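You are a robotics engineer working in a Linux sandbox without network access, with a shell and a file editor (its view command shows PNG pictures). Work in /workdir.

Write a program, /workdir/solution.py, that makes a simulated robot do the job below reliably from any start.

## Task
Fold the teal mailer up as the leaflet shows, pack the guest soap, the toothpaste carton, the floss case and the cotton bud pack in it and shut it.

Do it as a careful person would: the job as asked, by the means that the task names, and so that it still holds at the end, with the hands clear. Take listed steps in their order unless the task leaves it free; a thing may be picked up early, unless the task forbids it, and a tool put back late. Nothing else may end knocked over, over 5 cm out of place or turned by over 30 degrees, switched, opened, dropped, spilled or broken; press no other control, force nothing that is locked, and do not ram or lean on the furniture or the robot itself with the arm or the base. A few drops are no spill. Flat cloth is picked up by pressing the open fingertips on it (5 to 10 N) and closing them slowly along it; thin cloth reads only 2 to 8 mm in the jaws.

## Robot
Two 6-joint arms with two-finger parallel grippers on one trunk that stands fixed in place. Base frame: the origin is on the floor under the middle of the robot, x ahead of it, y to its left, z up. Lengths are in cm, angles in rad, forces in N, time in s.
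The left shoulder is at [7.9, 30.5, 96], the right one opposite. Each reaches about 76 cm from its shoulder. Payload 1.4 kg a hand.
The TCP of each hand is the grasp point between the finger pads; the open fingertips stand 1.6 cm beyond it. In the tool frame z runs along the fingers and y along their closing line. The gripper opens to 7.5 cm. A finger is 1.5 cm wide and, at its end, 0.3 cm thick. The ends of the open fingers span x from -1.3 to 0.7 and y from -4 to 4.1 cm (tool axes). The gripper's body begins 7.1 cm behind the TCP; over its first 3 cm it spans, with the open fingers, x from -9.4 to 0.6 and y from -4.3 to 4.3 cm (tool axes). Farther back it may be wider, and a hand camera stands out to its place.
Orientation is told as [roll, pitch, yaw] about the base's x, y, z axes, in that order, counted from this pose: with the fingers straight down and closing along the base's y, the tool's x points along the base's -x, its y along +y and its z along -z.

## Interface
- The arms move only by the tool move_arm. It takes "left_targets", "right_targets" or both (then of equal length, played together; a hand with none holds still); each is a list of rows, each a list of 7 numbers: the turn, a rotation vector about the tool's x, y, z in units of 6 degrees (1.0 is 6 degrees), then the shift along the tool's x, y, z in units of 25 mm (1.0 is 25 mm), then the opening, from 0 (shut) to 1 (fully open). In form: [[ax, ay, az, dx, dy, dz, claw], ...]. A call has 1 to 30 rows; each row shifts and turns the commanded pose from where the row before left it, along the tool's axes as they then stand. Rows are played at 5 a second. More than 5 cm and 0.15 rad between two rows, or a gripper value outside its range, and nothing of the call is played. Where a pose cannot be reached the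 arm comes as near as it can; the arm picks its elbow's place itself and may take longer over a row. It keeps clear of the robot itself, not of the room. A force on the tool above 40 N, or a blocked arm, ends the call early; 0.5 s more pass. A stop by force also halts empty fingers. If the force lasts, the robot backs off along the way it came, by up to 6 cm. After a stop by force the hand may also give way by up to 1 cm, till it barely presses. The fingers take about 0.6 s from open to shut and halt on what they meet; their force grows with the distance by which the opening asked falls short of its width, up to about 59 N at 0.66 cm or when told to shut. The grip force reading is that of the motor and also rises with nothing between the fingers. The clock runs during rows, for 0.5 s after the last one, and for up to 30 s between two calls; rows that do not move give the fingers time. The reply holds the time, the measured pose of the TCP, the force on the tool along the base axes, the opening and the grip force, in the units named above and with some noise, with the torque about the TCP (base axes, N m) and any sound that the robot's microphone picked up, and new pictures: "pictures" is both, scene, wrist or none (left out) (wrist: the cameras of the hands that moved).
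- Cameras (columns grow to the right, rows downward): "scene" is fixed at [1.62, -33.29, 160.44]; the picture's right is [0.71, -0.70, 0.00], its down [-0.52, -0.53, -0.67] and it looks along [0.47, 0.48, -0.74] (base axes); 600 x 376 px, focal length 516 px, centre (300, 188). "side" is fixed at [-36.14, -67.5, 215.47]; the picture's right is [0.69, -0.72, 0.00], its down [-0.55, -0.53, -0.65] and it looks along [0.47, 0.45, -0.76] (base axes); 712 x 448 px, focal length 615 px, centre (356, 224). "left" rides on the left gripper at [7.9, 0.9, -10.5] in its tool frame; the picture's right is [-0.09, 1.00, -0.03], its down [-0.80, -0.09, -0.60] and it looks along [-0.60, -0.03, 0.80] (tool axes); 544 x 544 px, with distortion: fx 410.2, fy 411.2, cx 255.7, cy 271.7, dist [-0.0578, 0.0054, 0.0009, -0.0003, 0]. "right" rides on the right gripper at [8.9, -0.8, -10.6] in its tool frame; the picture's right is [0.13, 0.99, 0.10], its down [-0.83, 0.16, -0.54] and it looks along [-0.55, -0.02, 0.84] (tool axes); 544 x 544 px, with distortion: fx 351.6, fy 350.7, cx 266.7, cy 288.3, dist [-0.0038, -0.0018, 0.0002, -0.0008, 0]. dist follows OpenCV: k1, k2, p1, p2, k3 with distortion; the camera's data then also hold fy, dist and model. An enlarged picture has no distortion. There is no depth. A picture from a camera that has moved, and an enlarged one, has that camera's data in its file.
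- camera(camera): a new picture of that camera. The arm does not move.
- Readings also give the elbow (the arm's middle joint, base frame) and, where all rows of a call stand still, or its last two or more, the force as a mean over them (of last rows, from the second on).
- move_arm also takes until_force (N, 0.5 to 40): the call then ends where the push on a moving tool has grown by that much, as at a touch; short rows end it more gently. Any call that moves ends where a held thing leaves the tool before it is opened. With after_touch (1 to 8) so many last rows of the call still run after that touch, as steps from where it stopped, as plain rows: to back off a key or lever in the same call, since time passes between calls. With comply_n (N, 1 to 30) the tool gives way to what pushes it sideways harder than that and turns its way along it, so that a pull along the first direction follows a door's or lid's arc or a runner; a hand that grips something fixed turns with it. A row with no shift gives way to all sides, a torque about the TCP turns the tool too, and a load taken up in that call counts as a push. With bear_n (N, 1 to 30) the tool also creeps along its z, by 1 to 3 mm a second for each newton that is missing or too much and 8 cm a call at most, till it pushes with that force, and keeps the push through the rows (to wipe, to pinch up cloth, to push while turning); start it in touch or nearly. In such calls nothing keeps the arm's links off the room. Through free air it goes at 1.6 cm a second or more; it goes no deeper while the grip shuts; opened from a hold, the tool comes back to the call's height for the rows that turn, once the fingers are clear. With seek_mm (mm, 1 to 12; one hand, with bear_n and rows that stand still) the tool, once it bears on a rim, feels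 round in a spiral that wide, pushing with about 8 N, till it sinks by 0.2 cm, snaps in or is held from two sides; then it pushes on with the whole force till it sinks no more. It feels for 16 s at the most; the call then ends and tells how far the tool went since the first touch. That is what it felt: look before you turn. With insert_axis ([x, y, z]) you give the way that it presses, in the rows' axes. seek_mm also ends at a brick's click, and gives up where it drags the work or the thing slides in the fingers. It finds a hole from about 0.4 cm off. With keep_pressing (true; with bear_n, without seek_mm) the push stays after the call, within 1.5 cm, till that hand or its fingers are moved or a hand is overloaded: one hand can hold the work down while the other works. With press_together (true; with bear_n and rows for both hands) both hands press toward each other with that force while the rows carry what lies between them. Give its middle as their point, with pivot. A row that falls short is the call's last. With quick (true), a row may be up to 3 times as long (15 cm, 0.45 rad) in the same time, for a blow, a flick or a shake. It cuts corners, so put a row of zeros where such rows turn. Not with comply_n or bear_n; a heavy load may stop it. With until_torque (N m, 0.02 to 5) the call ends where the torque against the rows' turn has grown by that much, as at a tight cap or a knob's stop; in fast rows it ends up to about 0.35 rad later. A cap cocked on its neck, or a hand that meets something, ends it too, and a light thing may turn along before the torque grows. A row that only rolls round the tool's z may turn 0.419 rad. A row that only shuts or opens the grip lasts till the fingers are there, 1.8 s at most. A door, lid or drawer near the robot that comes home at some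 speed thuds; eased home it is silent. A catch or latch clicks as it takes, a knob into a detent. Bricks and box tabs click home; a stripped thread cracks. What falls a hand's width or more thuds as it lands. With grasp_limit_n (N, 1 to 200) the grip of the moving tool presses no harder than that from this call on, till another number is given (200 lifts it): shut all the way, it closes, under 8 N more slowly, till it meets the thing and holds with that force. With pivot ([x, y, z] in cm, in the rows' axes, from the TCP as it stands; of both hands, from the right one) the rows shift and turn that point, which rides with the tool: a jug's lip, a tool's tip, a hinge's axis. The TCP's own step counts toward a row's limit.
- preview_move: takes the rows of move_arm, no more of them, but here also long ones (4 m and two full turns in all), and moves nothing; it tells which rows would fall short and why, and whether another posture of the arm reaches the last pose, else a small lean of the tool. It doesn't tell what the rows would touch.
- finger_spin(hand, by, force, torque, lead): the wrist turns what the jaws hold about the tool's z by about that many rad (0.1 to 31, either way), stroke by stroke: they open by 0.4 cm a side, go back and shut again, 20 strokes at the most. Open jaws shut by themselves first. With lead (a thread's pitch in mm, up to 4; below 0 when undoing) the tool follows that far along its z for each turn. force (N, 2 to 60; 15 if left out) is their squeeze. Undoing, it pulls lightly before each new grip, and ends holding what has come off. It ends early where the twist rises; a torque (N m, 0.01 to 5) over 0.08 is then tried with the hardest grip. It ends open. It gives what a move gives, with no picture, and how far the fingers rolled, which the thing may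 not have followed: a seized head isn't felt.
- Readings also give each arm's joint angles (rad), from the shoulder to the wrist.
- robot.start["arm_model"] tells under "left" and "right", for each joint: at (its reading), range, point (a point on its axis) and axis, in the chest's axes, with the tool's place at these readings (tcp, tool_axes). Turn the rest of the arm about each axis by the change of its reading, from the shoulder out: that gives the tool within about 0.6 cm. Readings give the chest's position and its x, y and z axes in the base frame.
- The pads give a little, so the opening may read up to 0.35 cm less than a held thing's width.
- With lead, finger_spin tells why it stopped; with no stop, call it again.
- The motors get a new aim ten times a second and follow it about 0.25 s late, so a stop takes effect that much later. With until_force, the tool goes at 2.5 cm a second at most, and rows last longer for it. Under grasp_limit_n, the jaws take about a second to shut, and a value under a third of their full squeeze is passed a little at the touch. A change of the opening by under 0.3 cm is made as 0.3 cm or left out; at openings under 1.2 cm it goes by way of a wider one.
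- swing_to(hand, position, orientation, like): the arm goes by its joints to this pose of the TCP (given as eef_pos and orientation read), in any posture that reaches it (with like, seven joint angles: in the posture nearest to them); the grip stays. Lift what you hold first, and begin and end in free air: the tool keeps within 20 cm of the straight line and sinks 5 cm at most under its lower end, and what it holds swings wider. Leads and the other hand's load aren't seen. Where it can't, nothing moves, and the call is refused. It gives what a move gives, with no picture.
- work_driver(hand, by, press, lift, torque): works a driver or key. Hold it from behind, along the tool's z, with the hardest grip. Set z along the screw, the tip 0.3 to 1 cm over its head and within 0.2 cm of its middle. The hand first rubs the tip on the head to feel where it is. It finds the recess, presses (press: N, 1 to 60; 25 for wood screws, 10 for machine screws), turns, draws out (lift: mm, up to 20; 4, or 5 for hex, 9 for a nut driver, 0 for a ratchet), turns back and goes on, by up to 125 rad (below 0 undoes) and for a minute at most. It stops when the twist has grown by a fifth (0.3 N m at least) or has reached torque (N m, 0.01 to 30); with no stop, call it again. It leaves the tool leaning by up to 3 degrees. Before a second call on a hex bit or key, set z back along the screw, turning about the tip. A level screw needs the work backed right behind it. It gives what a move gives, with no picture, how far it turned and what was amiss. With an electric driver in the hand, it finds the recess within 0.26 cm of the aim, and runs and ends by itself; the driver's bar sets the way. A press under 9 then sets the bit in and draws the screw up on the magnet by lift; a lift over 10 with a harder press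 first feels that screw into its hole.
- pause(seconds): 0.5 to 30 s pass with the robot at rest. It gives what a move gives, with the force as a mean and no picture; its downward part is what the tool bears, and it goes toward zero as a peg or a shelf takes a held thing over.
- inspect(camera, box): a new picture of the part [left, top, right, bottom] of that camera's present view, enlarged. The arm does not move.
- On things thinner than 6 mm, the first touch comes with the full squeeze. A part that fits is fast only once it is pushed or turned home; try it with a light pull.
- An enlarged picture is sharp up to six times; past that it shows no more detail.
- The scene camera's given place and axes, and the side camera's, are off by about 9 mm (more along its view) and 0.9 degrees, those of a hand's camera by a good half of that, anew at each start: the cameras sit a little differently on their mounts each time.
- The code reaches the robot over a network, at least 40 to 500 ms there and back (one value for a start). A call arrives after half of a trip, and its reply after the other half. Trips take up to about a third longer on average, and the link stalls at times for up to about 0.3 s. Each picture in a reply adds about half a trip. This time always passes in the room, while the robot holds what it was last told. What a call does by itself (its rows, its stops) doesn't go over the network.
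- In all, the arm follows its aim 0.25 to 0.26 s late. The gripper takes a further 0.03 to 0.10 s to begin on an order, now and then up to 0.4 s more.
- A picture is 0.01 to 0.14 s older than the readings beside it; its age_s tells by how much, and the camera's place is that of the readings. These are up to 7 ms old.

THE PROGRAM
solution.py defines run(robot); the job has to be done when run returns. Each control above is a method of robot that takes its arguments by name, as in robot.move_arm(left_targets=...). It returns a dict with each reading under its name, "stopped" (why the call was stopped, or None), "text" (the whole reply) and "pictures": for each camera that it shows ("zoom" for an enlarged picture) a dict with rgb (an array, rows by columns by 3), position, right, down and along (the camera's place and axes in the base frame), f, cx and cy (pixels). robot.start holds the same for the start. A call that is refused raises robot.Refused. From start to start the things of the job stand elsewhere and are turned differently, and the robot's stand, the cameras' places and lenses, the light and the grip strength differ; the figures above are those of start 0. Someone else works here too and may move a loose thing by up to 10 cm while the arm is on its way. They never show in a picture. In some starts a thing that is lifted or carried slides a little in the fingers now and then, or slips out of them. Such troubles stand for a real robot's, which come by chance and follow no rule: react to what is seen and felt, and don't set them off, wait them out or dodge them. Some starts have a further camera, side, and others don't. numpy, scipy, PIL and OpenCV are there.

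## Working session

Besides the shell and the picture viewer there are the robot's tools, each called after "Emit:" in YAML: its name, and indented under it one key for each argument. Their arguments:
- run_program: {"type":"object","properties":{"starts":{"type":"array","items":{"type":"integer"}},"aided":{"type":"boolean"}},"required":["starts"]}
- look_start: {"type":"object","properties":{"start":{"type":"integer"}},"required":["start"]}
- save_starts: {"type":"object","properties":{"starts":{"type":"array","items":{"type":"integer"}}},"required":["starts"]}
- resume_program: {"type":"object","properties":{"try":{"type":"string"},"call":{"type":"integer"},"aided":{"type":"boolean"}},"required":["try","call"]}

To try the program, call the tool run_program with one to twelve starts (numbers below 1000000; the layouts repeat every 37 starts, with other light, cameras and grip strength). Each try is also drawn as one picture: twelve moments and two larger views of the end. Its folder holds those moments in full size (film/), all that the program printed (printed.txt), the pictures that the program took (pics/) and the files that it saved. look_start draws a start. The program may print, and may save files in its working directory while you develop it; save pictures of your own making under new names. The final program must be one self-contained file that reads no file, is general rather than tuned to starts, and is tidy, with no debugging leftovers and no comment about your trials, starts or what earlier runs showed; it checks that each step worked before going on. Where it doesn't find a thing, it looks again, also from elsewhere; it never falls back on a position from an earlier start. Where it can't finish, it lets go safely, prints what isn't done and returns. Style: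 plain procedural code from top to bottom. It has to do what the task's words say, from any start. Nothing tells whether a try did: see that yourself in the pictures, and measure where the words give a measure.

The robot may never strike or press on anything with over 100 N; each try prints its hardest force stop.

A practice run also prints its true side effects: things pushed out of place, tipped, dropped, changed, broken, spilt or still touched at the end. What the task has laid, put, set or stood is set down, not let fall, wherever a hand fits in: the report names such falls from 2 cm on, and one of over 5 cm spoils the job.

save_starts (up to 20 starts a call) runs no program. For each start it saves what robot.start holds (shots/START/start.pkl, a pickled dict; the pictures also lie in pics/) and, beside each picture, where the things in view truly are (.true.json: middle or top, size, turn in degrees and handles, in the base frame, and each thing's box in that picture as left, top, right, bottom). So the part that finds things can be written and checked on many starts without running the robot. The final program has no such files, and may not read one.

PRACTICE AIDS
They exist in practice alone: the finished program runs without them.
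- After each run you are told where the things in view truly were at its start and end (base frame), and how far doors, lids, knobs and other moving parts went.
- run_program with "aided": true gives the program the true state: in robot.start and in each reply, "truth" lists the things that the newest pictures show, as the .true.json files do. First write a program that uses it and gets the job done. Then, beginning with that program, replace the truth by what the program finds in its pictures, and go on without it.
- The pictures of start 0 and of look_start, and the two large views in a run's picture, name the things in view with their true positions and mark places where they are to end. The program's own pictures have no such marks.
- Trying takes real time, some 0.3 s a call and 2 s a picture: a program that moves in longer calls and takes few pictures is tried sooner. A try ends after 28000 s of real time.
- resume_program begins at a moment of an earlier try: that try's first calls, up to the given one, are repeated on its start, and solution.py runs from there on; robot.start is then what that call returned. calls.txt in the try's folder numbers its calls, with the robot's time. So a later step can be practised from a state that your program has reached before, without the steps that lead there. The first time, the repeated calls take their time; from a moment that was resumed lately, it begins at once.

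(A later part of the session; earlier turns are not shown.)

View /workdir/runs/109_start34/film.png

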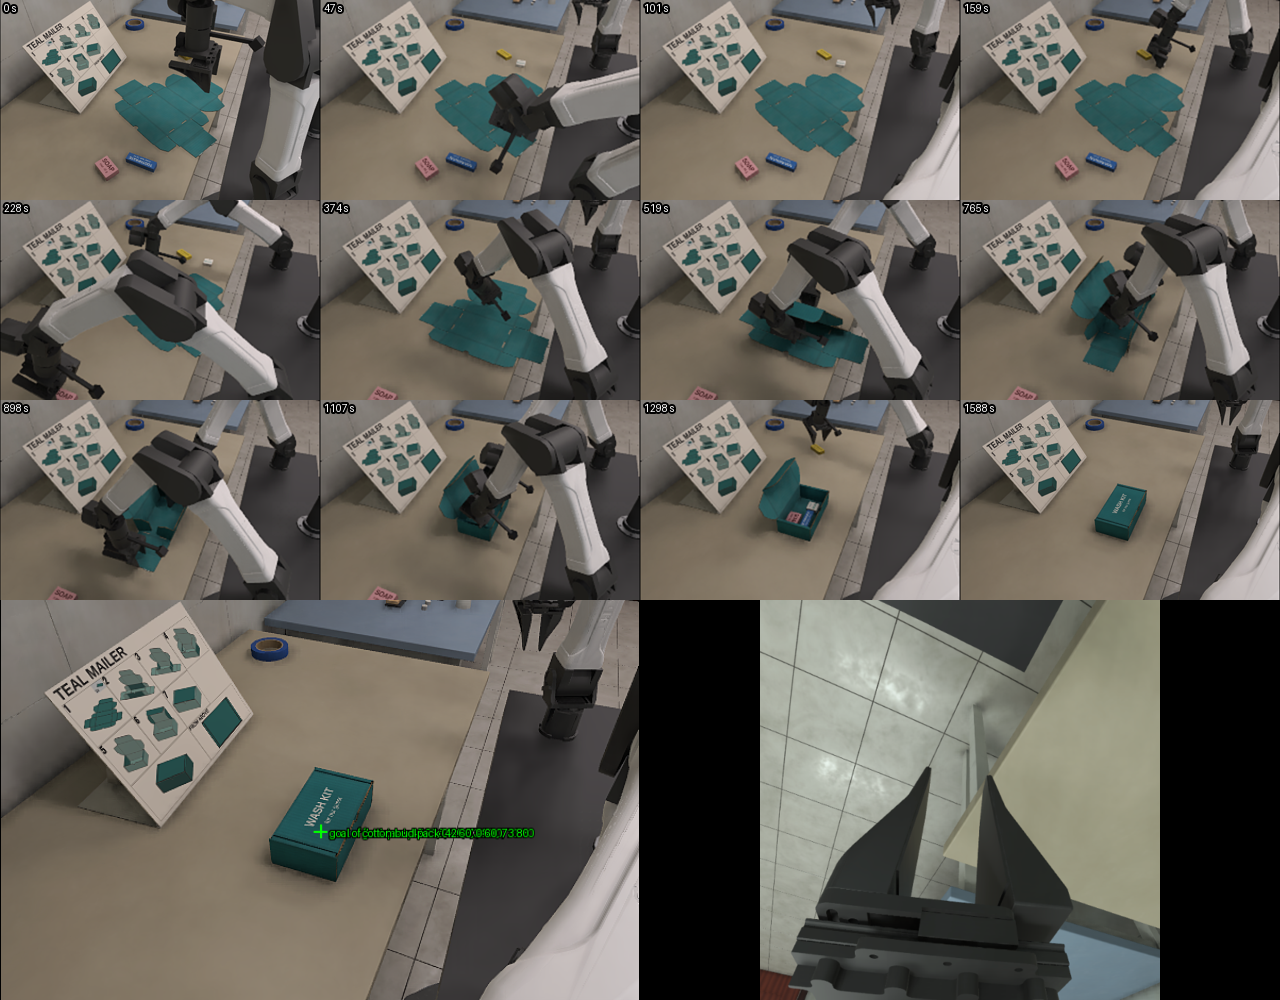

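Emit:
run_program:
  starts: [2030,1998,2001,2003,2005,2010,2011,2012,2016,2018,2022,2027]
  aided: false

```text
start 2030: the program ran to its end; ended at 1520 s after 738 calls; force stops 0; side effects: none; picture: runs/113_start2030/film.png
truly, at the start (base frame, cm): teal mailer middle [32.3, 4.1, 73.6], turned -92.0 degrees; guest soap middle [41.8, -19.9, 74.4], turned 44.0 degrees; teal mailer inside top [32.7, 4.1, 73.7], turned -92.0 degrees; toothpaste carton middle [38.0, 49.5, 74.4], turned 151.0 degrees; floss case middle [56.1, 32.3, 74.3], turned -57.0 degrees; cotton bud pack middle [46.2, -27.8, 74.3], turned 160.0 degrees; teal mailer right outer wall middle [32.0, -9.2, 73.6], turned to -0.0 degrees (shut 90.0, open 0.0); teal mailer right wall top middle [31.9, -12.6, 73.6], turned to 0.0 degrees (shut 90.0, open 0.0); teal mailer right front ear middle [23.2, -8.2, 73.6], turned to -0.0 degrees (shut 90.0, open 0.0); teal mailer right inner wall middle [31.8, -16.0, 73.6], turned to 0.0 degrees (shut 90.0, open 0.0); teal mailer right back ear middle [40.8, -8.7, 73.6], turned to 0.0 degrees (shut 90.0, open 0.0); teal mailer front wall middle [23.4, 4.4, 73.6], turned to 0.0 degrees (shut 90.0, open 0.0); teal mailer back wall middle [41.3, 3.9, 73.6], turned to -0.0 degrees (shut 90.0, open 0.0); teal mailer right lid wing middle [49.8, -7.8, 73.6], turned to 0.0 degrees (shut 90.0, open 0.0); teal mailer lid middle [50.1, 3.7, 73.6], turned to -0.0 degrees (shut 90.0, open 0.0); teal mailer left outer wall middle [32.7, 17.5, 73.6], turned to -0.0 degrees (shut 90.0, open 0.0)
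truly, at the end (base frame, cm): teal mailer middle [40.8, -0.9, 73.6], turned -90.0 degrees; guest soap middle [43.7, 3.2, 74.7], turned 91.0 degrees; toothpaste carton middle [38.9, 1.9, 74.7], turned 91.0 degrees; floss case middle [38.4, -6.2, 74.6], turned -178.0 degrees; cotton bud pack middle [43.9, -4.5, 74.6], turned -90.0 degrees
truly, parts that move: teal mailer right outer wall turns from 90 (shut) to 0 (open) degrees: -0 at the start, -0 to 90.5 on the way, 89.6 at the end; teal mailer right wall top turns from 90 (shut) to 0 (open) degrees: 0 at the start, 0 to 98.7 on the way, 92.8 at the end; teal mailer right front ear turns from 90 (shut) to 0 (open) degrees: -0 at the start, -30.8 to 172 on the way, 89.5 at the end; teal mailer right inner wall turns from 90 (shut) to 0 (open) degrees: 0 at the start, 0 to 110.8 on the way, 86.5 at the end; teal mailer right back ear turns from 90 (shut) to 0 (open) degrees: 0 at the start, -57.6 to 172 on the way, 89.5 at the end; teal mailer front wall turns from 90 (shut) to 0 (open) degrees: 0 at the start, 0 to 147.6 on the way, 89.2 at the end; teal mailer back wall turns from 90 (shut) to 0 (open) degrees: -0 at the start, -0 to 154.6 on the way, 91.2 at the end; teal mailer right lid wing turns from 90 (shut) to 0 (open) degrees: 0 at the start, -0.8 to 172 on the way, 94.3 at the end
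The mailer is folded, packed and shut.

start 1998: the program ran to its end; ended at 1665 s after 732 calls; force stops 0; side effects: none; picture: runs/113_start1998/film.png
truly, at the start (base frame, cm): teal mailer middle [40.7, 19.9, 73.9], turned -97.0 degrees; guest soap middle [54.3, 47.6, 74.7], turned -84.0 degrees; teal mailer inside top [41.1, 19.8, 74.0], turned -97.0 degrees; toothpaste carton middle [69.0, 0.3, 74.7], turned -58.0 degrees; floss case middle [41.3, 50.4, 74.6], turned -47.0 degrees; cotton bud pack middle [51.7, -20.3, 74.6], turned 56.0 degrees; teal mailer left front ear middle [33.4, 33.4, 73.9], turned to -0.0 degrees (shut 90.0, open 0.0); teal mailer left inner wall middle [43.0, 39.9, 73.9], turned to 0.0 degrees (shut 90.0, open 0.0); teal mailer left wall top middle [42.6, 36.5, 73.9], turned to 0.0 degrees (shut 90.0, open 0.0); teal mailer left outer wall middle [42.3, 33.2, 73.9], turned to -0.0 degrees (shut 90.0, open 0.0); teal mailer right inner wall middle [38.4, -0.1, 73.9], turned to 0.0 degrees (shut 90.0, open 0.0); teal mailer front wall middle [31.8, 20.9, 73.9], turned to 0.0 degrees (shut 90.0, open 0.0)
truly, at the end (base frame, cm): teal mailer middle [41.4, -0.2, 73.9], turned -90.0 degrees; guest soap middle [44.4, 3.9, 75.0], turned 90.0 degrees; teal mailer inside top [41.8, -0.2, 74.0], turned -90.0 degrees; toothpaste carton middle [39.5, 2.5, 75.0], turned -89.0 degrees; floss case middle [39.0, -6.0, 74.9], turned -176.0 degrees; cotton bud pack middle [44.6, -4.0, 74.9], turned 90.0 degrees
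truly, parts that move: teal mailer left front ear turns from 90 (shut) to 0 (open) degrees: -0 at the start, -20.7 to 171.9 on the way, 89.5 at the end; teal mailer left inner wall turns from 90 (shut) to 0 (open) degrees: 0 at the start, 0 to 110 on the way, 90.3 at the end; teal mailer left wall top turns from 90 (shut) to 0 (open) degrees: 0 at the start, -0.7 to 97.6 on the way, 89 at the end; teal mailer left outer wall turns from 90 (shut) to 0 (open) degrees: -0 at the start, -0 to 90.6 on the way, 89.5 at the end; teal mailer right inner wall turns from 90 (shut) to 0 (open) degrees: 0 at the start, 0 to 105.7 on the way, 85.8 at the end; teal mailer front wall turns from 90 (shut) to 0 (open) degrees: 0 at the start, 0 to 143.7 on the way, 89.3 at the end; teal mailer right front ear turns from 90 (shut) to 0 (open) degrees: -0 at the start, -20.7 to 172 on the way, 89.5 at the end; teal mailer right outer wall turns from 90 (shut) to 0 (open) degrees: -0 at the start, -0.2 to 90.5 on the way, 89.6 at the end
The mailer is folded, packed and shut.

start 2001: the program ran to its end; ended at 1605 s after 769 calls; force stops 0; side effects: none; picture: runs/113_start2001/film.png
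truly, at the start (base frame, cm): teal mailer middle [39.7, -1.1, 73.2], turned -119.0 degrees; guest soap middle [22.7, 35.7, 74.0], turned 25.0 degrees; teal mailer inside top [40.0, -1.3, 73.3], turned -119.0 degrees; toothpaste carton middle [40.9, -28.2, 74.0], turned 98.0 degrees; floss case middle [23.8, -25.5, 73.9], turned 95.0 degrees; cotton bud pack middle [46.6, 29.8, 73.9], turned -55.0 degrees; teal mailer left front ear middle [38.1, 14.2, 73.2], turned to -0.0 degrees (shut 90.0, open 0.0); teal mailer left outer wall middle [46.2, 10.6, 73.2], turned to -0.0 degrees (shut 90.0, open 0.0); teal mailer left wall top middle [47.8, 13.6, 73.2], turned to 0.0 degrees (shut 90.0, open 0.0); teal mailer left inner wall middle [49.5, 16.5, 73.2], turned to 0.0 degrees (shut 90.0, open 0.0); teal mailer front wall middle [31.9, 3.2, 73.2], turned to 0.0 degrees (shut 90.0, open 0.0); teal mailer right outer wall middle [33.2, -12.8, 73.2], turned to -0.0 degrees (shut 90.0, open 0.0); teal mailer right wall top middle [31.5, -15.8, 73.2], turned to 0.0 degrees (shut 90.0, open 0.0); teal mailer right inner wall middle [29.9, -18.7, 73.2], turned to 0.0 degrees (shut 90.0, open 0.0); teal mailer right front ear middle [25.8, -7.9, 73.2], turned to -0.0 degrees (shut 90.0, open 0.0); teal mailer right back ear middle [41.3, -16.4, 73.2], turned to 0.0 degrees (shut 90.0, open 0.0)
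truly, at the end (base frame, cm): teal mailer middle [40.3, -0.2, 73.2], turned -89.0 degrees; guest soap middle [43.0, 4.3, 74.3], turned -87.0 degrees; teal mailer inside top [40.7, -0.2, 73.3], turned -89.0 degrees; toothpaste carton middle [38.3, 2.8, 74.3], turned -90.0 degrees; floss case middle [37.7, -5.3, 74.2], turned 97.0 degrees; cotton bud pack middle [43.2, -4.1, 74.2], turned -89.0 degrees
truly, parts that move: teal mailer left front ear turns from 90 (shut) to 0 (open) degrees: -0 at the start, -33.7 to 171.9 on the way, 89.6 at the end; teal mailer left outer wall turns from 90 (shut) to 0 (open) degrees: -0 at the start, -0 to 90.6 on the way, 89.6 at the end; teal mailer left wall top turns from 90 (shut) to 0 (open) degrees: 0 at the start, -0.3 to 98.1 on the way, 90.3 at the end; teal mailer left inner wall turns from 90 (shut) to 0 (open) degrees: 0 at the start, 0 to 111 on the way, 89 at the end; teal mailer front wall turns from 90 (shut) to 0 (open) degrees: 0 at the start, 0 to 148.2 on the way, 89.4 at the end; teal mailer right outer wall turns from 90 (shut) to 0 (open) degrees: -0 at the start, -0 to 90.5 on the way, 89.5 at the end; teal mailer right wall top turns from 90 (shut) to 0 (open) degrees: 0 at the start, -0.3 to 99 on the way, 89.7 at the end; teal mailer right inner wall turns from 90 (shut) to 0 (open) degrees: 0 at the start, 0 to 108.5 on the way, 89.7 at the end
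The mailer is folded, packed and shut.

start 2003: the program ran to its end; ended at 1425 s after 691 calls; force stops 0; side effects: none; picture: runs/113_start2003/film.png
truly, at the start (base frame, cm): teal mailer middle [47.9, 13.7, 73.8], turned -173.0 degrees; guest soap middle [43.8, 33.0, 74.6], turned -107.0 degrees; teal mailer inside top [48.0, 13.3, 73.9], turned -173.0 degrees; toothpaste carton middle [36.7, 49.1, 74.6], turned -56.0 degrees; floss case middle [31.4, -7.9, 74.5], turned 111.0 degrees; cotton bud pack middle [65.1, -17.0, 74.5], turned 30.0 degrees; teal mailer right front ear middle [34.3, 20.9, 73.8], turned to -0.0 degrees (shut 90.0, open 0.0); teal mailer front wall middle [46.8, 22.6, 73.8], turned to 0.0 degrees (shut 90.0, open 0.0); teal mailer right outer wall middle [34.6, 12.0, 73.8], turned to -0.0 degrees (shut 90.0, open 0.0); teal mailer right wall top middle [31.3, 11.6, 73.8], turned to -0.0 degrees (shut 90.0, open 0.0); teal mailer right inner wall middle [28.0, 11.2, 73.8], turned to 0.0 degrees (shut 90.0, open 0.0); teal mailer left front ear middle [59.3, 24.1, 73.8], turned to -0.0 degrees (shut 90.0, open 0.0); teal mailer right back ear middle [36.5, 3.4, 73.8], turned to 0.0 degrees (shut 90.0, open 0.0); teal mailer back wall middle [49.1, 4.8, 73.8], turned to -0.0 degrees (shut 90.0, open 0.0); teal mailer left outer wall middle [61.2, 15.4, 73.8], turned to -0.0 degrees (shut 90.0, open 0.0); teal mailer left wall top middle [64.6, 15.8, 73.8], turned to 0.0 degrees (shut 90.0, open 0.0)
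truly, at the end (base frame, cm): teal mailer middle [40.3, -0.1, 73.8], turned -90.0 degrees; guest soap middle [43.0, 4.4, 74.9], turned 90.0 degrees; teal mailer inside top [40.7, -0.1, 73.9], turned -90.0 degrees; toothpaste carton middle [38.3, 2.7, 74.9], turned -90.0 degrees; floss case middle [37.3, -4.5, 74.8], turned 91.0 degrees; cotton bud pack middle [43.1, -3.8, 74.8], turned 89.0 degrees
truly, parts that move: teal mailer right front ear turns from 90 (shut) to 0 (open) degrees: -0 at the start, -27.9 to 172 on the way, 89.5 at the end; teal mailer front wall turns from 90 (shut) to 0 (open) degrees: 0 at the start, 0 to 146.9 on the way, 89.4 at the end; teal mailer right outer wall turns from 90 (shut) to 0 (open) degrees: -0 at the start, -0 to 90.5 on the way, 89.6 at the end; teal mailer right wall top turns from 90 (shut) to 0 (open) degrees: -0 at the start, -0 to 98.9 on the way, 93.3 at the end; teal mailer right inner wall turns from 90 (shut) to 0 (open) degrees: 0 at the start, 0 to 110.3 on the way, 86 at the end; teal mailer left front ear turns from 90 (shut) to 0 (open) degrees: -0 at the start, -27.9 to 171.4 on the way, 89.5 at the end; teal mailer right back ear turns from 90 (shut) to 0 (open) degrees: 0 at the start, -27.6 to 172 on the way, 89.5 at the end; teal mailer back wall turns from 90 (shut) to 0 (open) degrees: -0 at the start, -0 to 146.2 on the way, 91 at the end
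The mailer is folded, packed and shut.

start 2005: the program ran to its end; ended at 1421 s after 703 calls; force stops 0; side effects: none; picture: runs/113_start2005/film.png
truly, at the start (base frame, cm): teal mailer middle [53.6, 22.6, 74.5], turned 102.0 degrees; guest soap middle [31.4, 46.7, 75.3], turned 175.0 degrees; teal mailer inside top [53.2, 22.5, 74.6], turned 102.0 degrees; toothpaste carton middle [42.5, 53.1, 75.3], turned 51.0 degrees; floss case middle [45.2, -21.1, 75.2], turned 87.0 degrees; cotton bud pack middle [58.1, -30.1, 75.2], turned 29.0 degrees; teal mailer left lid wing middle [38.4, 7.8, 74.5], turned to 0.0 degrees (shut 90.0, open 0.0); teal mailer tuck flap middle [28.0, 17.4, 74.5], turned to -0.0 degrees (shut 90.0, open 0.0); teal mailer right lid wing middle [33.8, 30.3, 74.5], turned to 0.0 degrees (shut 90.0, open 0.0); teal mailer lid middle [36.2, 19.1, 74.5], turned to -0.0 degrees (shut 90.0, open 0.0); teal mailer left back ear middle [47.5, 8.5, 74.5], turned to 0.0 degrees (shut 90.0, open 0.0); teal mailer right back ear middle [42.5, 33.2, 74.5], turned to 0.0 degrees (shut 90.0, open 0.0); teal mailer back wall middle [44.8, 20.8, 74.5], turned to -0.0 degrees (shut 90.0, open 0.0); teal mailer right outer wall middle [50.9, 35.7, 74.5], turned to -0.0 degrees (shut 90.0, open 0.0); teal mailer right wall top middle [50.3, 39.0, 74.5], turned to 0.0 degrees (shut 90.0, open 0.0); teal mailer left wall top middle [57.0, 6.2, 74.5], turned to 0.0 degrees (shut 90.0, open 0.0)
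truly, at the end (base frame, cm): teal mailer middle [41.3, -0.4, 74.5], turned -90.0 degrees; guest soap middle [44.2, 3.7, 75.6], turned 90.0 degrees; teal mailer inside top [41.7, -0.4, 74.6], turned -90.0 degrees; toothpaste carton middle [39.4, 2.3, 75.6], turned -88.0 degrees; floss case middle [38.8, -5.4, 75.5], turned -179.0 degrees; cotton bud pack middle [44.5, -4.3, 75.5], turned 90.0 degrees
truly, parts that move: teal mailer left lid wing turns from 90 (shut) to 0 (open) degrees: 0 at the start, -1 to 172 on the way, 94.2 at the end; teal mailer tuck flap turns from 90 (shut) to 0 (open) degrees: -0 at the start, -0 to 130.4 on the way, 88.3 at the end; teal mailer right lid wing turns from 90 (shut) to 0 (open) degrees: 0 at the start, 0 to 172 on the way, 94.4 at the end; teal mailer lid turns from 90 (shut) to 0 (open) degrees: -0 at the start, -39.9 to 91.3 on the way, 91.3 at the end; teal mailer left back ear turns from 90 (shut) to 0 (open) degrees: 0 at the start, -13.6 to 172 on the way, 89.5 at the end; teal mailer right back ear turns from 90 (shut) to 0 (open) degrees: 0 at the start, -27.9 to 171.4 on the way, 89.5 at the end; teal mailer back wall turns from 90 (shut) to 0 (open) degrees: -0 at the start, -0 to 146.9 on the way, 91.2 at the end; teal mailer right outer wall turns from 90 (shut) to 0 (open) degrees: -0 at the start, -0 to 90.5 on the way, 89.6 at the end
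The mailer is folded, packed and shut.

start 2010: the program ran to its end; ended at 1566 s after 728 calls; force stops 0; side effects: none; picture: runs/113_start2010/film.png
truly, at the start (base frame, cm): teal mailer middle [43.4, -0.2, 73.6], turned -156.0 degrees; guest soap middle [31.8, -34.0, 74.5], turned 145.0 degrees; teal mailer inside top [43.6, -0.6, 73.8], turned -156.0 degrees; toothpaste carton middle [44.9, 27.2, 74.5], turned 177.0 degrees; floss case middle [40.2, -30.4, 74.3], turned -172.0 degrees; cotton bud pack middle [28.5, 38.1, 74.4], turned 172.0 degrees; teal mailer right back ear middle [35.4, -13.3, 73.6], turned to 0.0 degrees (shut 90.0, open 0.0); teal mailer right wall top middle [28.0, -6.9, 73.6], turned to 0.0 degrees (shut 90.0, open 0.0); teal mailer right outer wall middle [31.1, -5.6, 73.6], turned to -0.0 degrees (shut 90.0, open 0.0); teal mailer right front ear middle [28.3, 2.8, 73.6], turned to -0.0 degrees (shut 90.0, open 0.0); teal mailer right inner wall middle [25.0, -8.3, 73.6], turned to 0.0 degrees (shut 90.0, open 0.0); teal mailer front wall middle [39.8, 8.0, 73.6], turned to 0.0 degrees (shut 90.0, open 0.0); teal mailer right lid wing middle [40.1, -21.1, 73.6], turned to 0.0 degrees (shut 90.0, open 0.0); teal mailer back wall middle [47.0, -8.4, 73.6], turned to -0.0 degrees (shut 90.0, open 0.0); teal mailer lid middle [50.5, -16.4, 73.6], turned to -0.0 degrees (shut 90.0, open 0.0); teal mailer left front ear middle [51.4, 13.0, 73.6], turned to -0.0 degrees (shut 90.0, open 0.0)
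truly, at the end (base frame, cm): teal mailer middle [40.6, 0.0, 73.6], turned -90.0 degrees; guest soap middle [43.1, 4.3, 74.8], turned -90.0 degrees; teal mailer inside top [41.0, 0.0, 73.8], turned -90.0 degrees; toothpaste carton middle [38.4, 2.9, 74.8], turned 91.0 degrees; floss case middle [38.3, -5.1, 74.6], turned -87.0 degrees; cotton bud pack middle [43.7, -3.8, 74.7], turned 90.0 degrees
truly, parts that move: teal mailer right back ear turns from 90 (shut) to 0 (open) degrees: 0 at the start, -39.1 to 172 on the way, 89.5 at the end; teal mailer right wall top turns from 90 (shut) to 0 (open) degrees: 0 at the start, -0.3 to 98.9 on the way, 89.7 at the end; teal mailer right outer wall turns from 90 (shut) to 0 (open) degrees: -0 at the start, -0 to 90.5 on the way, 89.5 at the end; teal mailer right front ear turns from 90 (shut) to 0 (open) degrees: -0 at the start, -27.9 to 172 on the way, 89.5 at the end; teal mailer right inner wall turns from 90 (shut) to 0 (open) degrees: 0 at the start, 0 to 110.1 on the way, 89.6 at the end; teal mailer front wall turns from 90 (shut) to 0 (open) degrees: 0 at the start, 0 to 147 on the way, 89.2 at the end; teal mailer right lid wing turns from 90 (shut) to 0 (open) degrees: 0 at the start, -1 to 172 on the way, 94.5 at the end; teal mailer back wall turns from 90 (shut) to 0 (open) degrees: -0 at the start, -0 to 149.5 on the way, 91.2 at the end
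The mailer is folded, packed and shut.

start 2011: the program ran to its end; ended at 1455 s after 721 calls; force stops 0; side effects: none; picture: runs/113_start2011/film.png
truly, at the start (base frame, cm): teal mailer middle [38.6, -5.8, 73.5], turned -102.0 degrees; guest soap middle [58.6, 24.4, 74.3], turned 3.0 degrees; teal mailer inside top [39.0, -5.9, 73.6], turned -102.0 degrees; toothpaste carton middle [52.8, -42.7, 74.3], turned 146.0 degrees; floss case middle [55.1, -30.3, 74.2], turned 95.0 degrees; cotton bud pack middle [34.8, 28.8, 74.2], turned 159.0 degrees; teal mailer left front ear middle [32.6, 8.4, 73.5], turned to -0.0 degrees (shut 90.0, open 0.0); teal mailer left wall top middle [42.1, 10.6, 73.5], turned to 0.0 degrees (shut 90.0, open 0.0); teal mailer left outer wall middle [41.4, 7.3, 73.5], turned to -0.0 degrees (shut 90.0, open 0.0); teal mailer right front ear middle [27.4, -16.3, 73.5], turned to -0.0 degrees (shut 90.0, open 0.0); teal mailer left inner wall middle [42.7, 13.9, 73.5], turned to 0.0 degrees (shut 90.0, open 0.0); teal mailer right outer wall middle [35.8, -18.9, 73.5], turned to -0.0 degrees (shut 90.0, open 0.0); teal mailer right wall top middle [35.1, -22.2, 73.5], turned to 0.0 degrees (shut 90.0, open 0.0); teal mailer front wall middle [29.9, -4.0, 73.5], turned to 0.0 degrees (shut 90.0, open 0.0); teal mailer right inner wall middle [34.4, -25.5, 73.5], turned to 0.0 degrees (shut 90.0, open 0.0); teal mailer right back ear middle [44.6, -20.0, 73.5], turned to 0.0 degrees (shut 90.0, open 0.0)
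truly, at the end (base frame, cm): teal mailer middle [41.4, 0.0, 73.5], turned -89.0 degrees; guest soap middle [44.3, 4.1, 74.6], turned -88.0 degrees; teal mailer inside top [41.8, 0.0, 73.6], turned -89.0 degrees; toothpaste carton middle [39.6, 2.9, 74.6], turned -90.0 degrees; floss case middle [39.1, -5.3, 74.5], turned -176.0 degrees; cotton bud pack middle [44.6, -3.9, 74.5], turned 92.0 degrees
truly, parts that move: teal mailer left front ear turns from 90 (shut) to 0 (open) degrees: -0 at the start, -23.5 to 170.5 on the way, 89.5 at the end; teal mailer left wall top turns from 90 (shut) to 0 (open) degrees: 0 at the start, -0.6 to 98.5 on the way, 89.6 at the end; teal mailer left outer wall turns from 90 (shut) to 0 (open) degrees: -0 at the start, -0 to 90.4 on the way, 89.5 at the end; teal mailer right front ear turns from 90 (shut) to 0 (open) degrees: -0 at the start, -23.5 to 171.9 on the way, 89.5 at the end; teal mailer left inner wall turns from 90 (shut) to 0 (open) degrees: 0 at the start, 0 to 111.1 on the way, 89.7 at the end; teal mailer right outer wall turns from 90 (shut) to 0 (open) degrees: -0 at the start, -0 to 90.5 on the way, 89.5 at the end; teal mailer right wall top turns from 90 (shut) to 0 (open) degrees: 0 at the start, -0.4 to 98.8 on the way, 89.5 at the end; teal mailer front wall turns from 90 (shut) to 0 (open) degrees: 0 at the start, 0 to 144.7 on the way, 89.3 at the end
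The mailer is folded, packed and shut.

start 2012: the program ran to its end; ended at 1673 s after 736 calls; force stops 0; side effects: none; picture: runs/113_start2012/film.png
truly, at the start (base frame, cm): teal mailer middle [45.2, -3.1, 74.3], turned -47.0 degrees; guest soap middle [48.7, -27.3, 75.2], turned -113.0 degrees; teal mailer inside top [45.5, -2.8, 74.5], turned -47.0 degrees; toothpaste carton middle [44.5, 27.5, 75.2], turned 108.0 degrees; floss case middle [33.1, -27.2, 75.0], turned 40.0 degrees; cotton bud pack middle [38.7, 23.2, 75.1], turned -78.0 degrees; teal mailer left inner wall middle [31.6, 11.7, 74.3], turned to 0.0 degrees (shut 90.0, open 0.0); teal mailer left wall top middle [33.9, 9.2, 74.3], turned to 0.0 degrees (shut 90.0, open 0.0); teal mailer left outer wall middle [36.2, 6.7, 74.3], turned to -0.0 degrees (shut 90.0, open 0.0); teal mailer left front ear middle [30.2, 0.2, 74.3], turned to -0.0 degrees (shut 90.0, open 0.0); teal mailer left back ear middle [43.2, 12.1, 74.3], turned to 0.0 degrees (shut 90.0, open 0.0); teal mailer left lid wing middle [50.6, 17.4, 74.3], turned to 0.0 degrees (shut 90.0, open 0.0); teal mailer front wall middle [38.6, -9.2, 74.3], turned to 0.0 degrees (shut 90.0, open 0.0); teal mailer back wall middle [51.8, 2.9, 74.3], turned to -0.0 degrees (shut 90.0, open 0.0); teal mailer lid middle [58.3, 8.9, 74.3], turned to -0.0 degrees (shut 90.0, open 0.0); teal mailer right outer wall middle [54.3, -13.0, 74.3], turned to -0.0 degrees (shut 90.0, open 0.0)
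truly, at the end (base frame, cm): teal mailer middle [41.2, 0.4, 74.3], turned -89.0 degrees; guest soap middle [44.0, 4.7, 75.5], turned -89.0 degrees; teal mailer inside top [41.6, 0.4, 74.5], turned -89.0 degrees; toothpaste carton middle [39.4, 2.9, 75.5], turned 92.0 degrees; floss case middle [39.0, -4.8, 75.3], turned 93.0 degrees; cotton bud pack middle [44.4, -3.3, 75.4], turned -90.0 degrees
truly, parts that move: teal mailer left inner wall turns from 90 (shut) to 0 (open) degrees: 0 at the start, 0 to 109.1 on the way, 90 at the end; teal mailer left wall top turns from 90 (shut) to 0 (open) degrees: 0 at the start, -1 to 99.1 on the way, 89.3 at the end; teal mailer left outer wall turns from 90 (shut) to 0 (open) degrees: -0 at the start, -0 to 90.4 on the way, 89.5 at the end; teal mailer left front ear turns from 90 (shut) to 0 (open) degrees: -0 at the start, -27.9 to 169.6 on the way, 89.5 at the end; teal mailer left back ear turns from 90 (shut) to 0 (open) degrees: 0 at the start, -40.4 to 172 on the way, 89.5 at the end; teal mailer left lid wing turns from 90 (shut) to 0 (open) degrees: 0 at the start, 0 to 172 on the way, 94.7 at the end; teal mailer front wall turns from 90 (shut) to 0 (open) degrees: 0 at the start, 0 to 146.7 on the way, 89.4 at the end; teal mailer back wall turns from 90 (shut) to 0 (open) degrees: -0 at the start, -0 to 149.8 on the way, 91.2 at the end
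The mailer is folded, packed and shut.

start 2016: the program ran to its end; ended at 1472 s after 695 calls; force stops 0; side effects: none; picture: runs/113_start2016/film.png
truly, at the start (base frame, cm): teal mailer middle [43.5, 0.5, 74.0], turned 145.0 degrees; guest soap middle [24.3, -39.2, 74.9], turned -38.0 degrees; teal mailer inside top [43.3, 0.2, 74.2], turned 145.0 degrees; toothpaste carton middle [40.9, 20.9, 74.9], turned -6.0 degrees; floss case middle [33.1, -50.1, 74.7], turned -22.0 degrees; cotton bud pack middle [54.2, 30.3, 74.8], turned -28.0 degrees; teal mailer right wall top middle [29.8, 10.1, 74.0], turned to 0.0 degrees (shut 90.0, open 0.0); teal mailer right outer wall middle [32.6, 8.2, 74.0], turned to -0.0 degrees (shut 90.0, open 0.0); teal mailer right inner wall middle [27.1, 12.1, 74.0], turned to 0.0 degrees (shut 90.0, open 0.0); teal mailer right front ear middle [38.3, 15.0, 74.0], turned to -0.0 degrees (shut 90.0, open 0.0); teal mailer right back ear middle [28.2, 0.5, 74.0], turned to 0.0 degrees (shut 90.0, open 0.0); teal mailer front wall middle [48.7, 7.8, 74.0], turned to 0.0 degrees (shut 90.0, open 0.0); teal mailer back wall middle [38.4, -6.8, 74.0], turned to -0.0 degrees (shut 90.0, open 0.0); teal mailer lid middle [33.4, -14.0, 74.0], turned to -0.0 degrees (shut 90.0, open 0.0); teal mailer tuck flap middle [28.5, -20.9, 74.0], turned to -0.0 degrees (shut 90.0, open 0.0); teal mailer right lid wing middle [23.9, -7.5, 74.0], turned to 0.0 degrees (shut 90.0, open 0.0)
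truly, at the end (base frame, cm): teal mailer middle [40.4, -0.2, 74.0], turned -90.0 degrees; guest soap middle [42.8, 4.3, 75.2], turned 90.0 degrees; teal mailer inside top [40.8, -0.2, 74.2], turned -90.0 degrees; toothpaste carton middle [38.1, 2.7, 75.2], turned -89.0 degrees; floss case middle [38.1, -5.1, 75.0], turned 95.0 degrees; cotton bud pack middle [43.5, -4.1, 75.1], turned -89.0 degrees
truly, parts that move: teal mailer right wall top turns from 90 (shut) to 0 (open) degrees: 0 at the start, 0 to 98.9 on the way, 89.1 at the end; teal mailer right outer wall turns from 90 (shut) to 0 (open) degrees: -0 at the start, -0 to 90.4 on the way, 89.5 at the end; teal mailer right inner wall turns from 90 (shut) to 0 (open) degrees: 0 at the start, 0 to 110.3 on the way, 90.2 at the end; teal mailer right front ear turns from 90 (shut) to 0 (open) degrees: -0 at the start, -27.9 to 172 on the way, 89.5 at the end; teal mailer right back ear turns from 90 (shut) to 0 (open) degrees: 0 at the start, -27.9 to 170.7 on the way, 89.5 at the end; teal mailer front wall turns from 90 (shut) to 0 (open) degrees: 0 at the start, 0 to 146.8 on the way, 89.4 at the end; teal mailer back wall turns from 90 (shut) to 0 (open) degrees: -0 at the start, -0 to 146.9 on the way, 91.2 at the end; teal mailer lid turns from 90 (shut) to 0 (open) degrees: -0 at the start, -39.3 to 91.3 on the way, 91.3 at the end
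The mailer is folded, packed and shut.

start 2018: the program ran to its end; ended at 1742 s after 736 calls; force stops 0; side effects: none; picture: runs/113_start2018/film.png
truly, at the start (base frame, cm): teal mailer middle [39.7, 0.3, 73.6], turned -99.0 degrees; guest soap middle [36.3, 35.3, 74.4], turned 49.0 degrees; teal mailer inside top [40.1, 0.3, 73.7], turned -99.0 degrees; toothpaste carton middle [56.7, 23.5, 74.4], turned 64.0 degrees; floss case middle [32.3, -30.7, 74.3], turned 117.0 degrees; cotton bud pack middle [50.1, -38.2, 74.3], turned 34.0 degrees; teal mailer right inner wall middle [36.4, -19.5, 73.6], turned to 0.0 degrees (shut 90.0, open 0.0); teal mailer left front ear middle [33.1, 14.2, 73.6], turned to -0.0 degrees (shut 90.0, open 0.0); teal mailer right wall top middle [37.0, -16.2, 73.6], turned to 0.0 degrees (shut 90.0, open 0.0); teal mailer right outer wall middle [37.5, -12.9, 73.6], turned to -0.0 degrees (shut 90.0, open 0.0); teal mailer left wall top middle [42.5, 16.9, 73.6], turned to 0.0 degrees (shut 90.0, open 0.0); teal mailer left outer wall middle [41.9, 13.5, 73.6], turned to -0.0 degrees (shut 90.0, open 0.0); teal mailer left inner wall middle [43.0, 20.2, 73.6], turned to 0.0 degrees (shut 90.0, open 0.0); teal mailer right front ear middle [29.0, -10.7, 73.6], turned to -0.0 degrees (shut 90.0, open 0.0); teal mailer right back ear middle [46.4, -13.6, 73.6], turned to 0.0 degrees (shut 90.0, open 0.0); teal mailer front wall middle [30.9, 1.8, 73.6], turned to 0.0 degrees (shut 90.0, open 0.0)
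truly, at the end (base frame, cm): teal mailer middle [40.6, 0.0, 73.6], turned -90.0 degrees; guest soap middle [43.1, 4.2, 74.7], turned -89.0 degrees; teal mailer inside top [41.0, 0.0, 73.7], turned -90.0 degrees; toothpaste carton middle [38.5, 2.5, 74.7], turned -89.0 degrees; floss case middle [37.7, -4.6, 74.6], turned 177.0 degrees; cotton bud pack middle [43.5, -3.8, 74.6], turned 89.0 degrees
truly, parts that move: teal mailer right inner wall turns from 90 (shut) to 0 (open) degrees: 0 at the start, 0 to 110.7 on the way, 85.9 at the end; teal mailer left front ear turns from 90 (shut) to 0 (open) degrees: -0 at the start, -25.4 to 171 on the way, 89.6 at the end; teal mailer right wall top turns from 90 (shut) to 0 (open) degrees: 0 at the start, -0.4 to 98.9 on the way, 93.4 at the end; teal mailer right outer wall turns from 90 (shut) to 0 (open) degrees: -0 at the start, -0 to 90.5 on the way, 89.6 at the end; teal mailer left wall top turns from 90 (shut) to 0 (open) degrees: 0 at the start, -0.2 to 99.2 on the way, 89 at the end; teal mailer left outer wall turns from 90 (shut) to 0 (open) degrees: -0 at the start, -0 to 90.4 on the way, 89.6 at the end; teal mailer left inner wall turns from 90 (shut) to 0 (open) degrees: 0 at the start, 0 to 110.7 on the way, 90.3 at the end; teal mailer right front ear turns from 90 (shut) to 0 (open) degrees: -0 at the start, -25.4 to 172 on the way, 89.5 at the end
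The mailer is folded, packed and shut.

start 2022: the program ran to its end; ended at 1543 s after 699 calls; force stops 0; side effects: none; picture: runs/113_start2022/film.png
truly, at the start (base frame, cm): teal mailer middle [36.9, 7.9, 73.8], turned -84.0 degrees; guest soap middle [34.9, 34.4, 74.7], turned -16.0 degrees; teal mailer inside top [37.3, 7.9, 74.0], turned -84.0 degrees; toothpaste carton middle [47.9, -29.6, 74.7], turned 44.0 degrees; floss case middle [31.0, -33.5, 74.5], turned -162.0 degrees; cotton bud pack middle [50.9, 30.6, 74.6], turned 143.0 degrees; teal mailer left outer wall middle [35.5, 21.2, 73.8], turned to -0.0 degrees (shut 90.0, open 0.0); teal mailer right front ear middle [29.4, -5.6, 73.8], turned to -0.0 degrees (shut 90.0, open 0.0); teal mailer left wall top middle [35.1, 24.6, 73.8], turned to 0.0 degrees (shut 90.0, open 0.0); teal mailer right outer wall middle [38.3, -5.5, 73.8], turned to -0.0 degrees (shut 90.0, open 0.0); teal mailer right wall top middle [38.6, -8.8, 73.8], turned to 0.0 degrees (shut 90.0, open 0.0); teal mailer left front ear middle [26.8, 19.5, 73.8], turned to -0.0 degrees (shut 90.0, open 0.0); teal mailer right inner wall middle [39.0, -12.1, 73.8], turned to 0.0 degrees (shut 90.0, open 0.0); teal mailer left inner wall middle [34.7, 27.9, 73.8], turned to 0.0 degrees (shut 90.0, open 0.0); teal mailer left back ear middle [44.3, 21.3, 73.8], turned to 0.0 degrees (shut 90.0, open 0.0); teal mailer front wall middle [28.0, 6.9, 73.8], turned to 0.0 degrees (shut 90.0, open 0.0)
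truly, at the end (base frame, cm): teal mailer middle [41.6, 0.3, 73.8], turned -90.0 degrees; guest soap middle [44.2, 4.8, 75.0], turned -88.0 degrees; teal mailer inside top [42.0, 0.3, 74.0], turned -90.0 degrees; toothpaste carton middle [39.4, 3.3, 75.0], turned 90.0 degrees; floss case middle [39.6, -4.7, 74.8], turned 4.0 degrees; cotton bud pack middle [44.8, -3.3, 74.9], turned 90.0 degrees
truly, parts that move: teal mailer left outer wall turns from 90 (shut) to 0 (open) degrees: -0 at the start, -0 to 90.8 on the way, 89.5 at the end; teal mailer right front ear turns from 90 (shut) to 0 (open) degrees: -0 at the start, -22.2 to 172 on the way, 89.5 at the end; teal mailer left wall top turns from 90 (shut) to 0 (open) degrees: 0 at the start, -0.5 to 94.2 on the way, 88.9 at the end; teal mailer right outer wall turns from 90 (shut) to 0 (open) degrees: -0 at the start, -0 to 90.5 on the way, 89.5 at the end; teal mailer right wall top turns from 90 (shut) to 0 (open) degrees: 0 at the start, -0.4 to 99 on the way, 89.8 at the end; teal mailer left front ear turns from 90 (shut) to 0 (open) degrees: -0 at the start, -22.2 to 171.9 on the way, 89.5 at the end; teal mailer right inner wall turns from 90 (shut) to 0 (open) degrees: 0 at the start, 0 to 107.8 on the way, 89.5 at the end; teal mailer left inner wall turns from 90 (shut) to 0 (open) degrees: 0 at the start, 0 to 109.8 on the way, 90.4 at the end
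The mailer is folded, packed and shut.

start 2027: the program ran to its end; ended at 1585 s after 720 calls; force stops 0; side effects: none; picture: runs/113_start2027/film.png
truly, at the start (base frame, cm): teal mailer middle [48.7, 8.3, 74.9], turned -152.0 degrees; guest soap middle [27.6, 20.4, 75.7], turned -132.0 degrees; teal mailer inside top [48.9, 8.0, 75.0], turned -152.0 degrees; toothpaste carton middle [38.6, -39.3, 75.7], turned 133.0 degrees; floss case middle [38.1, -22.1, 75.6], turned -161.0 degrees; cotton bud pack middle [36.9, 24.3, 75.6], turned -151.0 degrees; teal mailer right front ear middle [33.4, 10.1, 74.9], turned to -0.0 degrees (shut 90.0, open 0.0); teal mailer right inner wall middle [31.0, -1.2, 74.9], turned to 0.0 degrees (shut 90.0, open 0.0); teal mailer right wall top middle [33.9, 0.4, 74.9], turned to 0.0 degrees (shut 90.0, open 0.0); teal mailer right outer wall middle [36.9, 2.0, 74.9], turned to -0.0 degrees (shut 90.0, open 0.0); teal mailer right back ear middle [41.7, -5.4, 74.9], turned to 0.0 degrees (shut 90.0, open 0.0); teal mailer front wall middle [44.5, 16.2, 74.9], turned to 0.0 degrees (shut 90.0, open 0.0); teal mailer right lid wing middle [47.0, -12.8, 74.9], turned to 0.0 degrees (shut 90.0, open 0.0); teal mailer back wall middle [52.9, 0.4, 74.9], turned to -0.0 degrees (shut 90.0, open 0.0); teal mailer lid middle [57.1, -7.4, 74.9], turned to -0.0 degrees (shut 90.0, open 0.0); teal mailer left front ear middle [55.7, 22.0, 74.9], turned to -0.0 degrees (shut 90.0, open 0.0)
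truly, at the end (base frame, cm): teal mailer middle [41.0, -0.1, 74.9], turned -90.0 degrees; guest soap middle [43.7, 4.0, 76.0], turned 91.0 degrees; teal mailer inside top [41.4, -0.1, 75.0], turned -90.0 degrees; toothpaste carton middle [38.7, 2.5, 76.0], turned -91.0 degrees; floss case middle [38.5, -5.6, 75.9], turned -86.0 degrees; cotton bud pack middle [44.1, -3.8, 75.9], turned 92.0 degrees
truly, parts that move: teal mailer right front ear turns from 90 (shut) to 0 (open) degrees: -0 at the start, -27.9 to 172 on the way, 89.5 at the end; teal mailer right inner wall turns from 90 (shut) to 0 (open) degrees: 0 at the start, 0 to 110.8 on the way, 88.3 at the end; teal mailer right wall top turns from 90 (shut) to 0 (open) degrees: 0 at the start, 0 to 99 on the way, 91 at the end; teal mailer right outer wall turns from 90 (shut) to 0 (open) degrees: -0 at the start, -0 to 90.5 on the way, 89.6 at the end; teal mailer right back ear turns from 90 (shut) to 0 (open) degrees: 0 at the start, -27.9 to 171.9 on the way, 89.5 at the end; teal mailer front wall turns from 90 (shut) to 0 (open) degrees: 0 at the start, 0 to 146.8 on the way, 89.2 at the end; teal mailer right lid wing turns from 90 (shut) to 0 (open) degrees: 0 at the start, 0 to 172 on the way, 94.4 at the end; teal mailer back wall turns from 90 (shut) to 0 (open) degrees: -0 at the start, -0 to 146.8 on the way, 91.3 at the end
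The mailer is folded, packed and shut.
```

```bash
cd /workdir && cmp solution.py runs/113_start2027/solution.py && echo same && cp solution.py old/solution_113.py && grep -nE "^(import|from) " solution.py && grep -nE "print\(|open\(|truth|pickle" solution.py; ls runs/113_start2027/film; python - <<'E'
import cv2,numpy as np,glob
ims=[]
for d in sorted(glob.glob('runs/113_*'))+[d for d in sorted(glob.glob('runs/109_*'))]:
    im=cv2.imread(d+'/film.png')[600:1000,0:640]
    h=cv2.cvtColor(im,cv2.COLOR_BGR2HSV); m=((h[...,0]>75)&(h[...,0]<105)&(h[...,1]>130)).astype(np.uint8)
    n,l,s,c=cv2.connectedComponentsWithStats(cv2.morphologyEx(m,cv2.MORPH_CLOSE,np.ones((15,15),np.uint8))); k=1+s[1:,4].argmax(); x,y=c[k].astype(int)
    x=np.clip(x,85,555); y=np.clip(y,85,315); t=cv2.resize(im[y-85:y+85,x-85:x+85],(270,270),interpolation=cv2.INTER_CUBIC)
    cv2.putText(t,d[5:],(4,18),0,0.6,(255,255,255),2); ims.append(t)
cv2.imwrite('ends_113.png',np.vstack([np.hstack(ims[i:i+6]) for i in range(0,24,6)]))
E
```

```text
same
1:import math
2:import re
3:from contextlib import suppress
4:from functools import partial
5:from itertools import product
6:from types import SimpleNamespace
8:import cv2
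9:import numpy as np
10:from scipy.ndimage import map_coordinates
11:from scipy.optimize import least_squares
12:from scipy.spatial.transform import Rotation
2398:        print("The mailer is folded, packed and shut.")
2400:        print(f"Not finished: {trouble}. The steps after that are not done either.")
00_0s.png
01_47s.png
02_101s.png
03_148s.png
04_231s.png
05_369s.png
06_545s.png
07_719s.png
08_897s.png
09_1048s.png
10_1291s.png
11_1585s.png
```

View /workdir/ends_113.png

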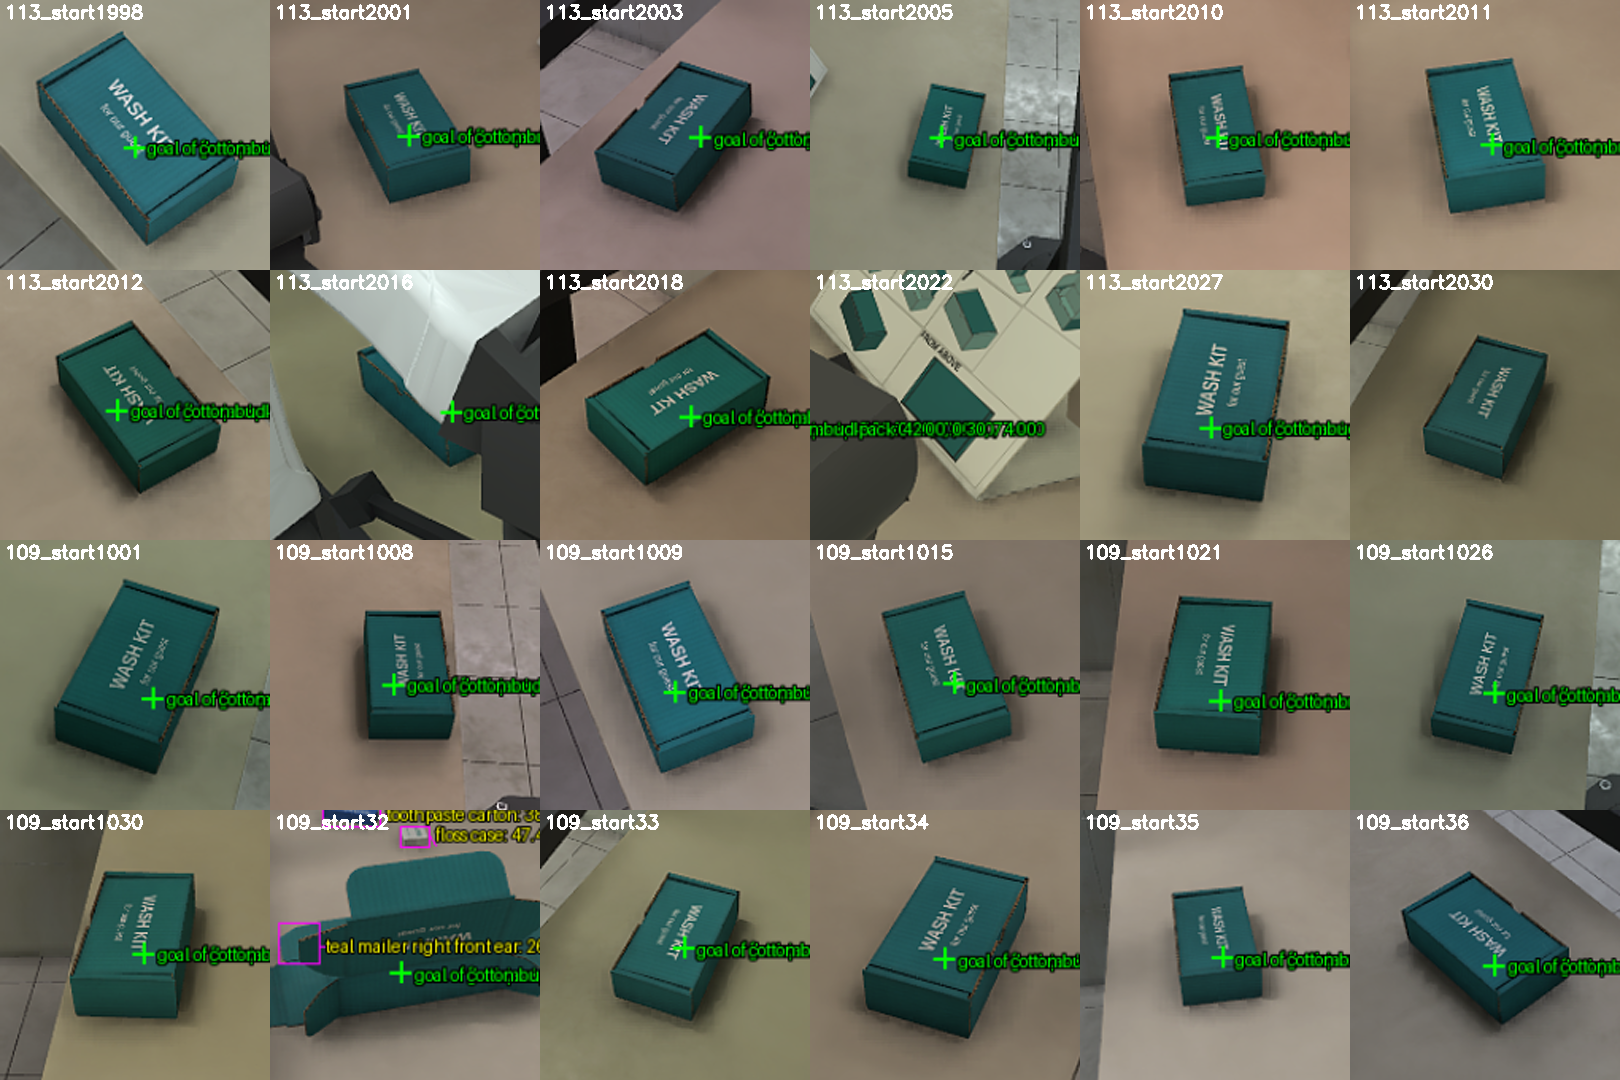

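```bash
cd /workdir && python - <<'E'
import cv2,numpy as np,glob
rows=[]
for s in (2016,2022):
    fs=sorted(glob.glob(f'runs/113_start{s}/pics/*.png'),key=lambda f:int(f.split('/')[-1].split('_')[0]))[-4:]; print(fs)
    rows.append(np.hstack([cv2.resize(cv2.imread(f),(380,380)) for f in fs]))
cv2.imwrite('ends_113b.png',np.vstack(rows))
E
ls runs | head -5; for d in $(ls -d runs/00[0-4]*); do echo $d $(wc -l < $d/solution.py) $(wc -l < $d/calls.txt) truth:$(grep -c truth $d/solution.py); done; head -20 $(ls -d runs/00*| head -1)/solution.py | cut -c1-160
```

```text
['runs/113_start2016/pics/734_zoom.png', 'runs/113_start2016/pics/745_right.png', 'runs/113_start2016/pics/746_zoom.png', 'runs/113_start2016/pics/747_zoom.png']
['runs/113_start2022/pics/736_right.png', 'runs/113_start2022/pics/737_zoom.png', 'runs/113_start2022/pics/749_right.png', 'runs/113_start2022/pics/750_zoom.png']
002_start0
003_start0
004_start0
005_start0
006_start0
runs/002_start0 12 6 truth:0
runs/003_start0 105 44 truth:0
runs/004_start0 103 18 truth:0
def run(robot):
    s=robot.start
    for k,v in s.items():
        if k!='pictures': print(k, v)
    r=robot.inspect(camera='scene', box=[330,0,570,200])
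    print(r['text'])
    r=robot.inspect(camera='scene', box=[360,0,470,90])
    r=robot.inspect(camera='scene', box=[440,30,560,130])
    r=robot.inspect(camera='scene', box=[340,60,460,160])
    r=robot.inspect(camera='scene', box=[410,100,530,200])
    r=robot.inspect(camera='scene', box=[160,130,400,330])
    print(r.keys())
```

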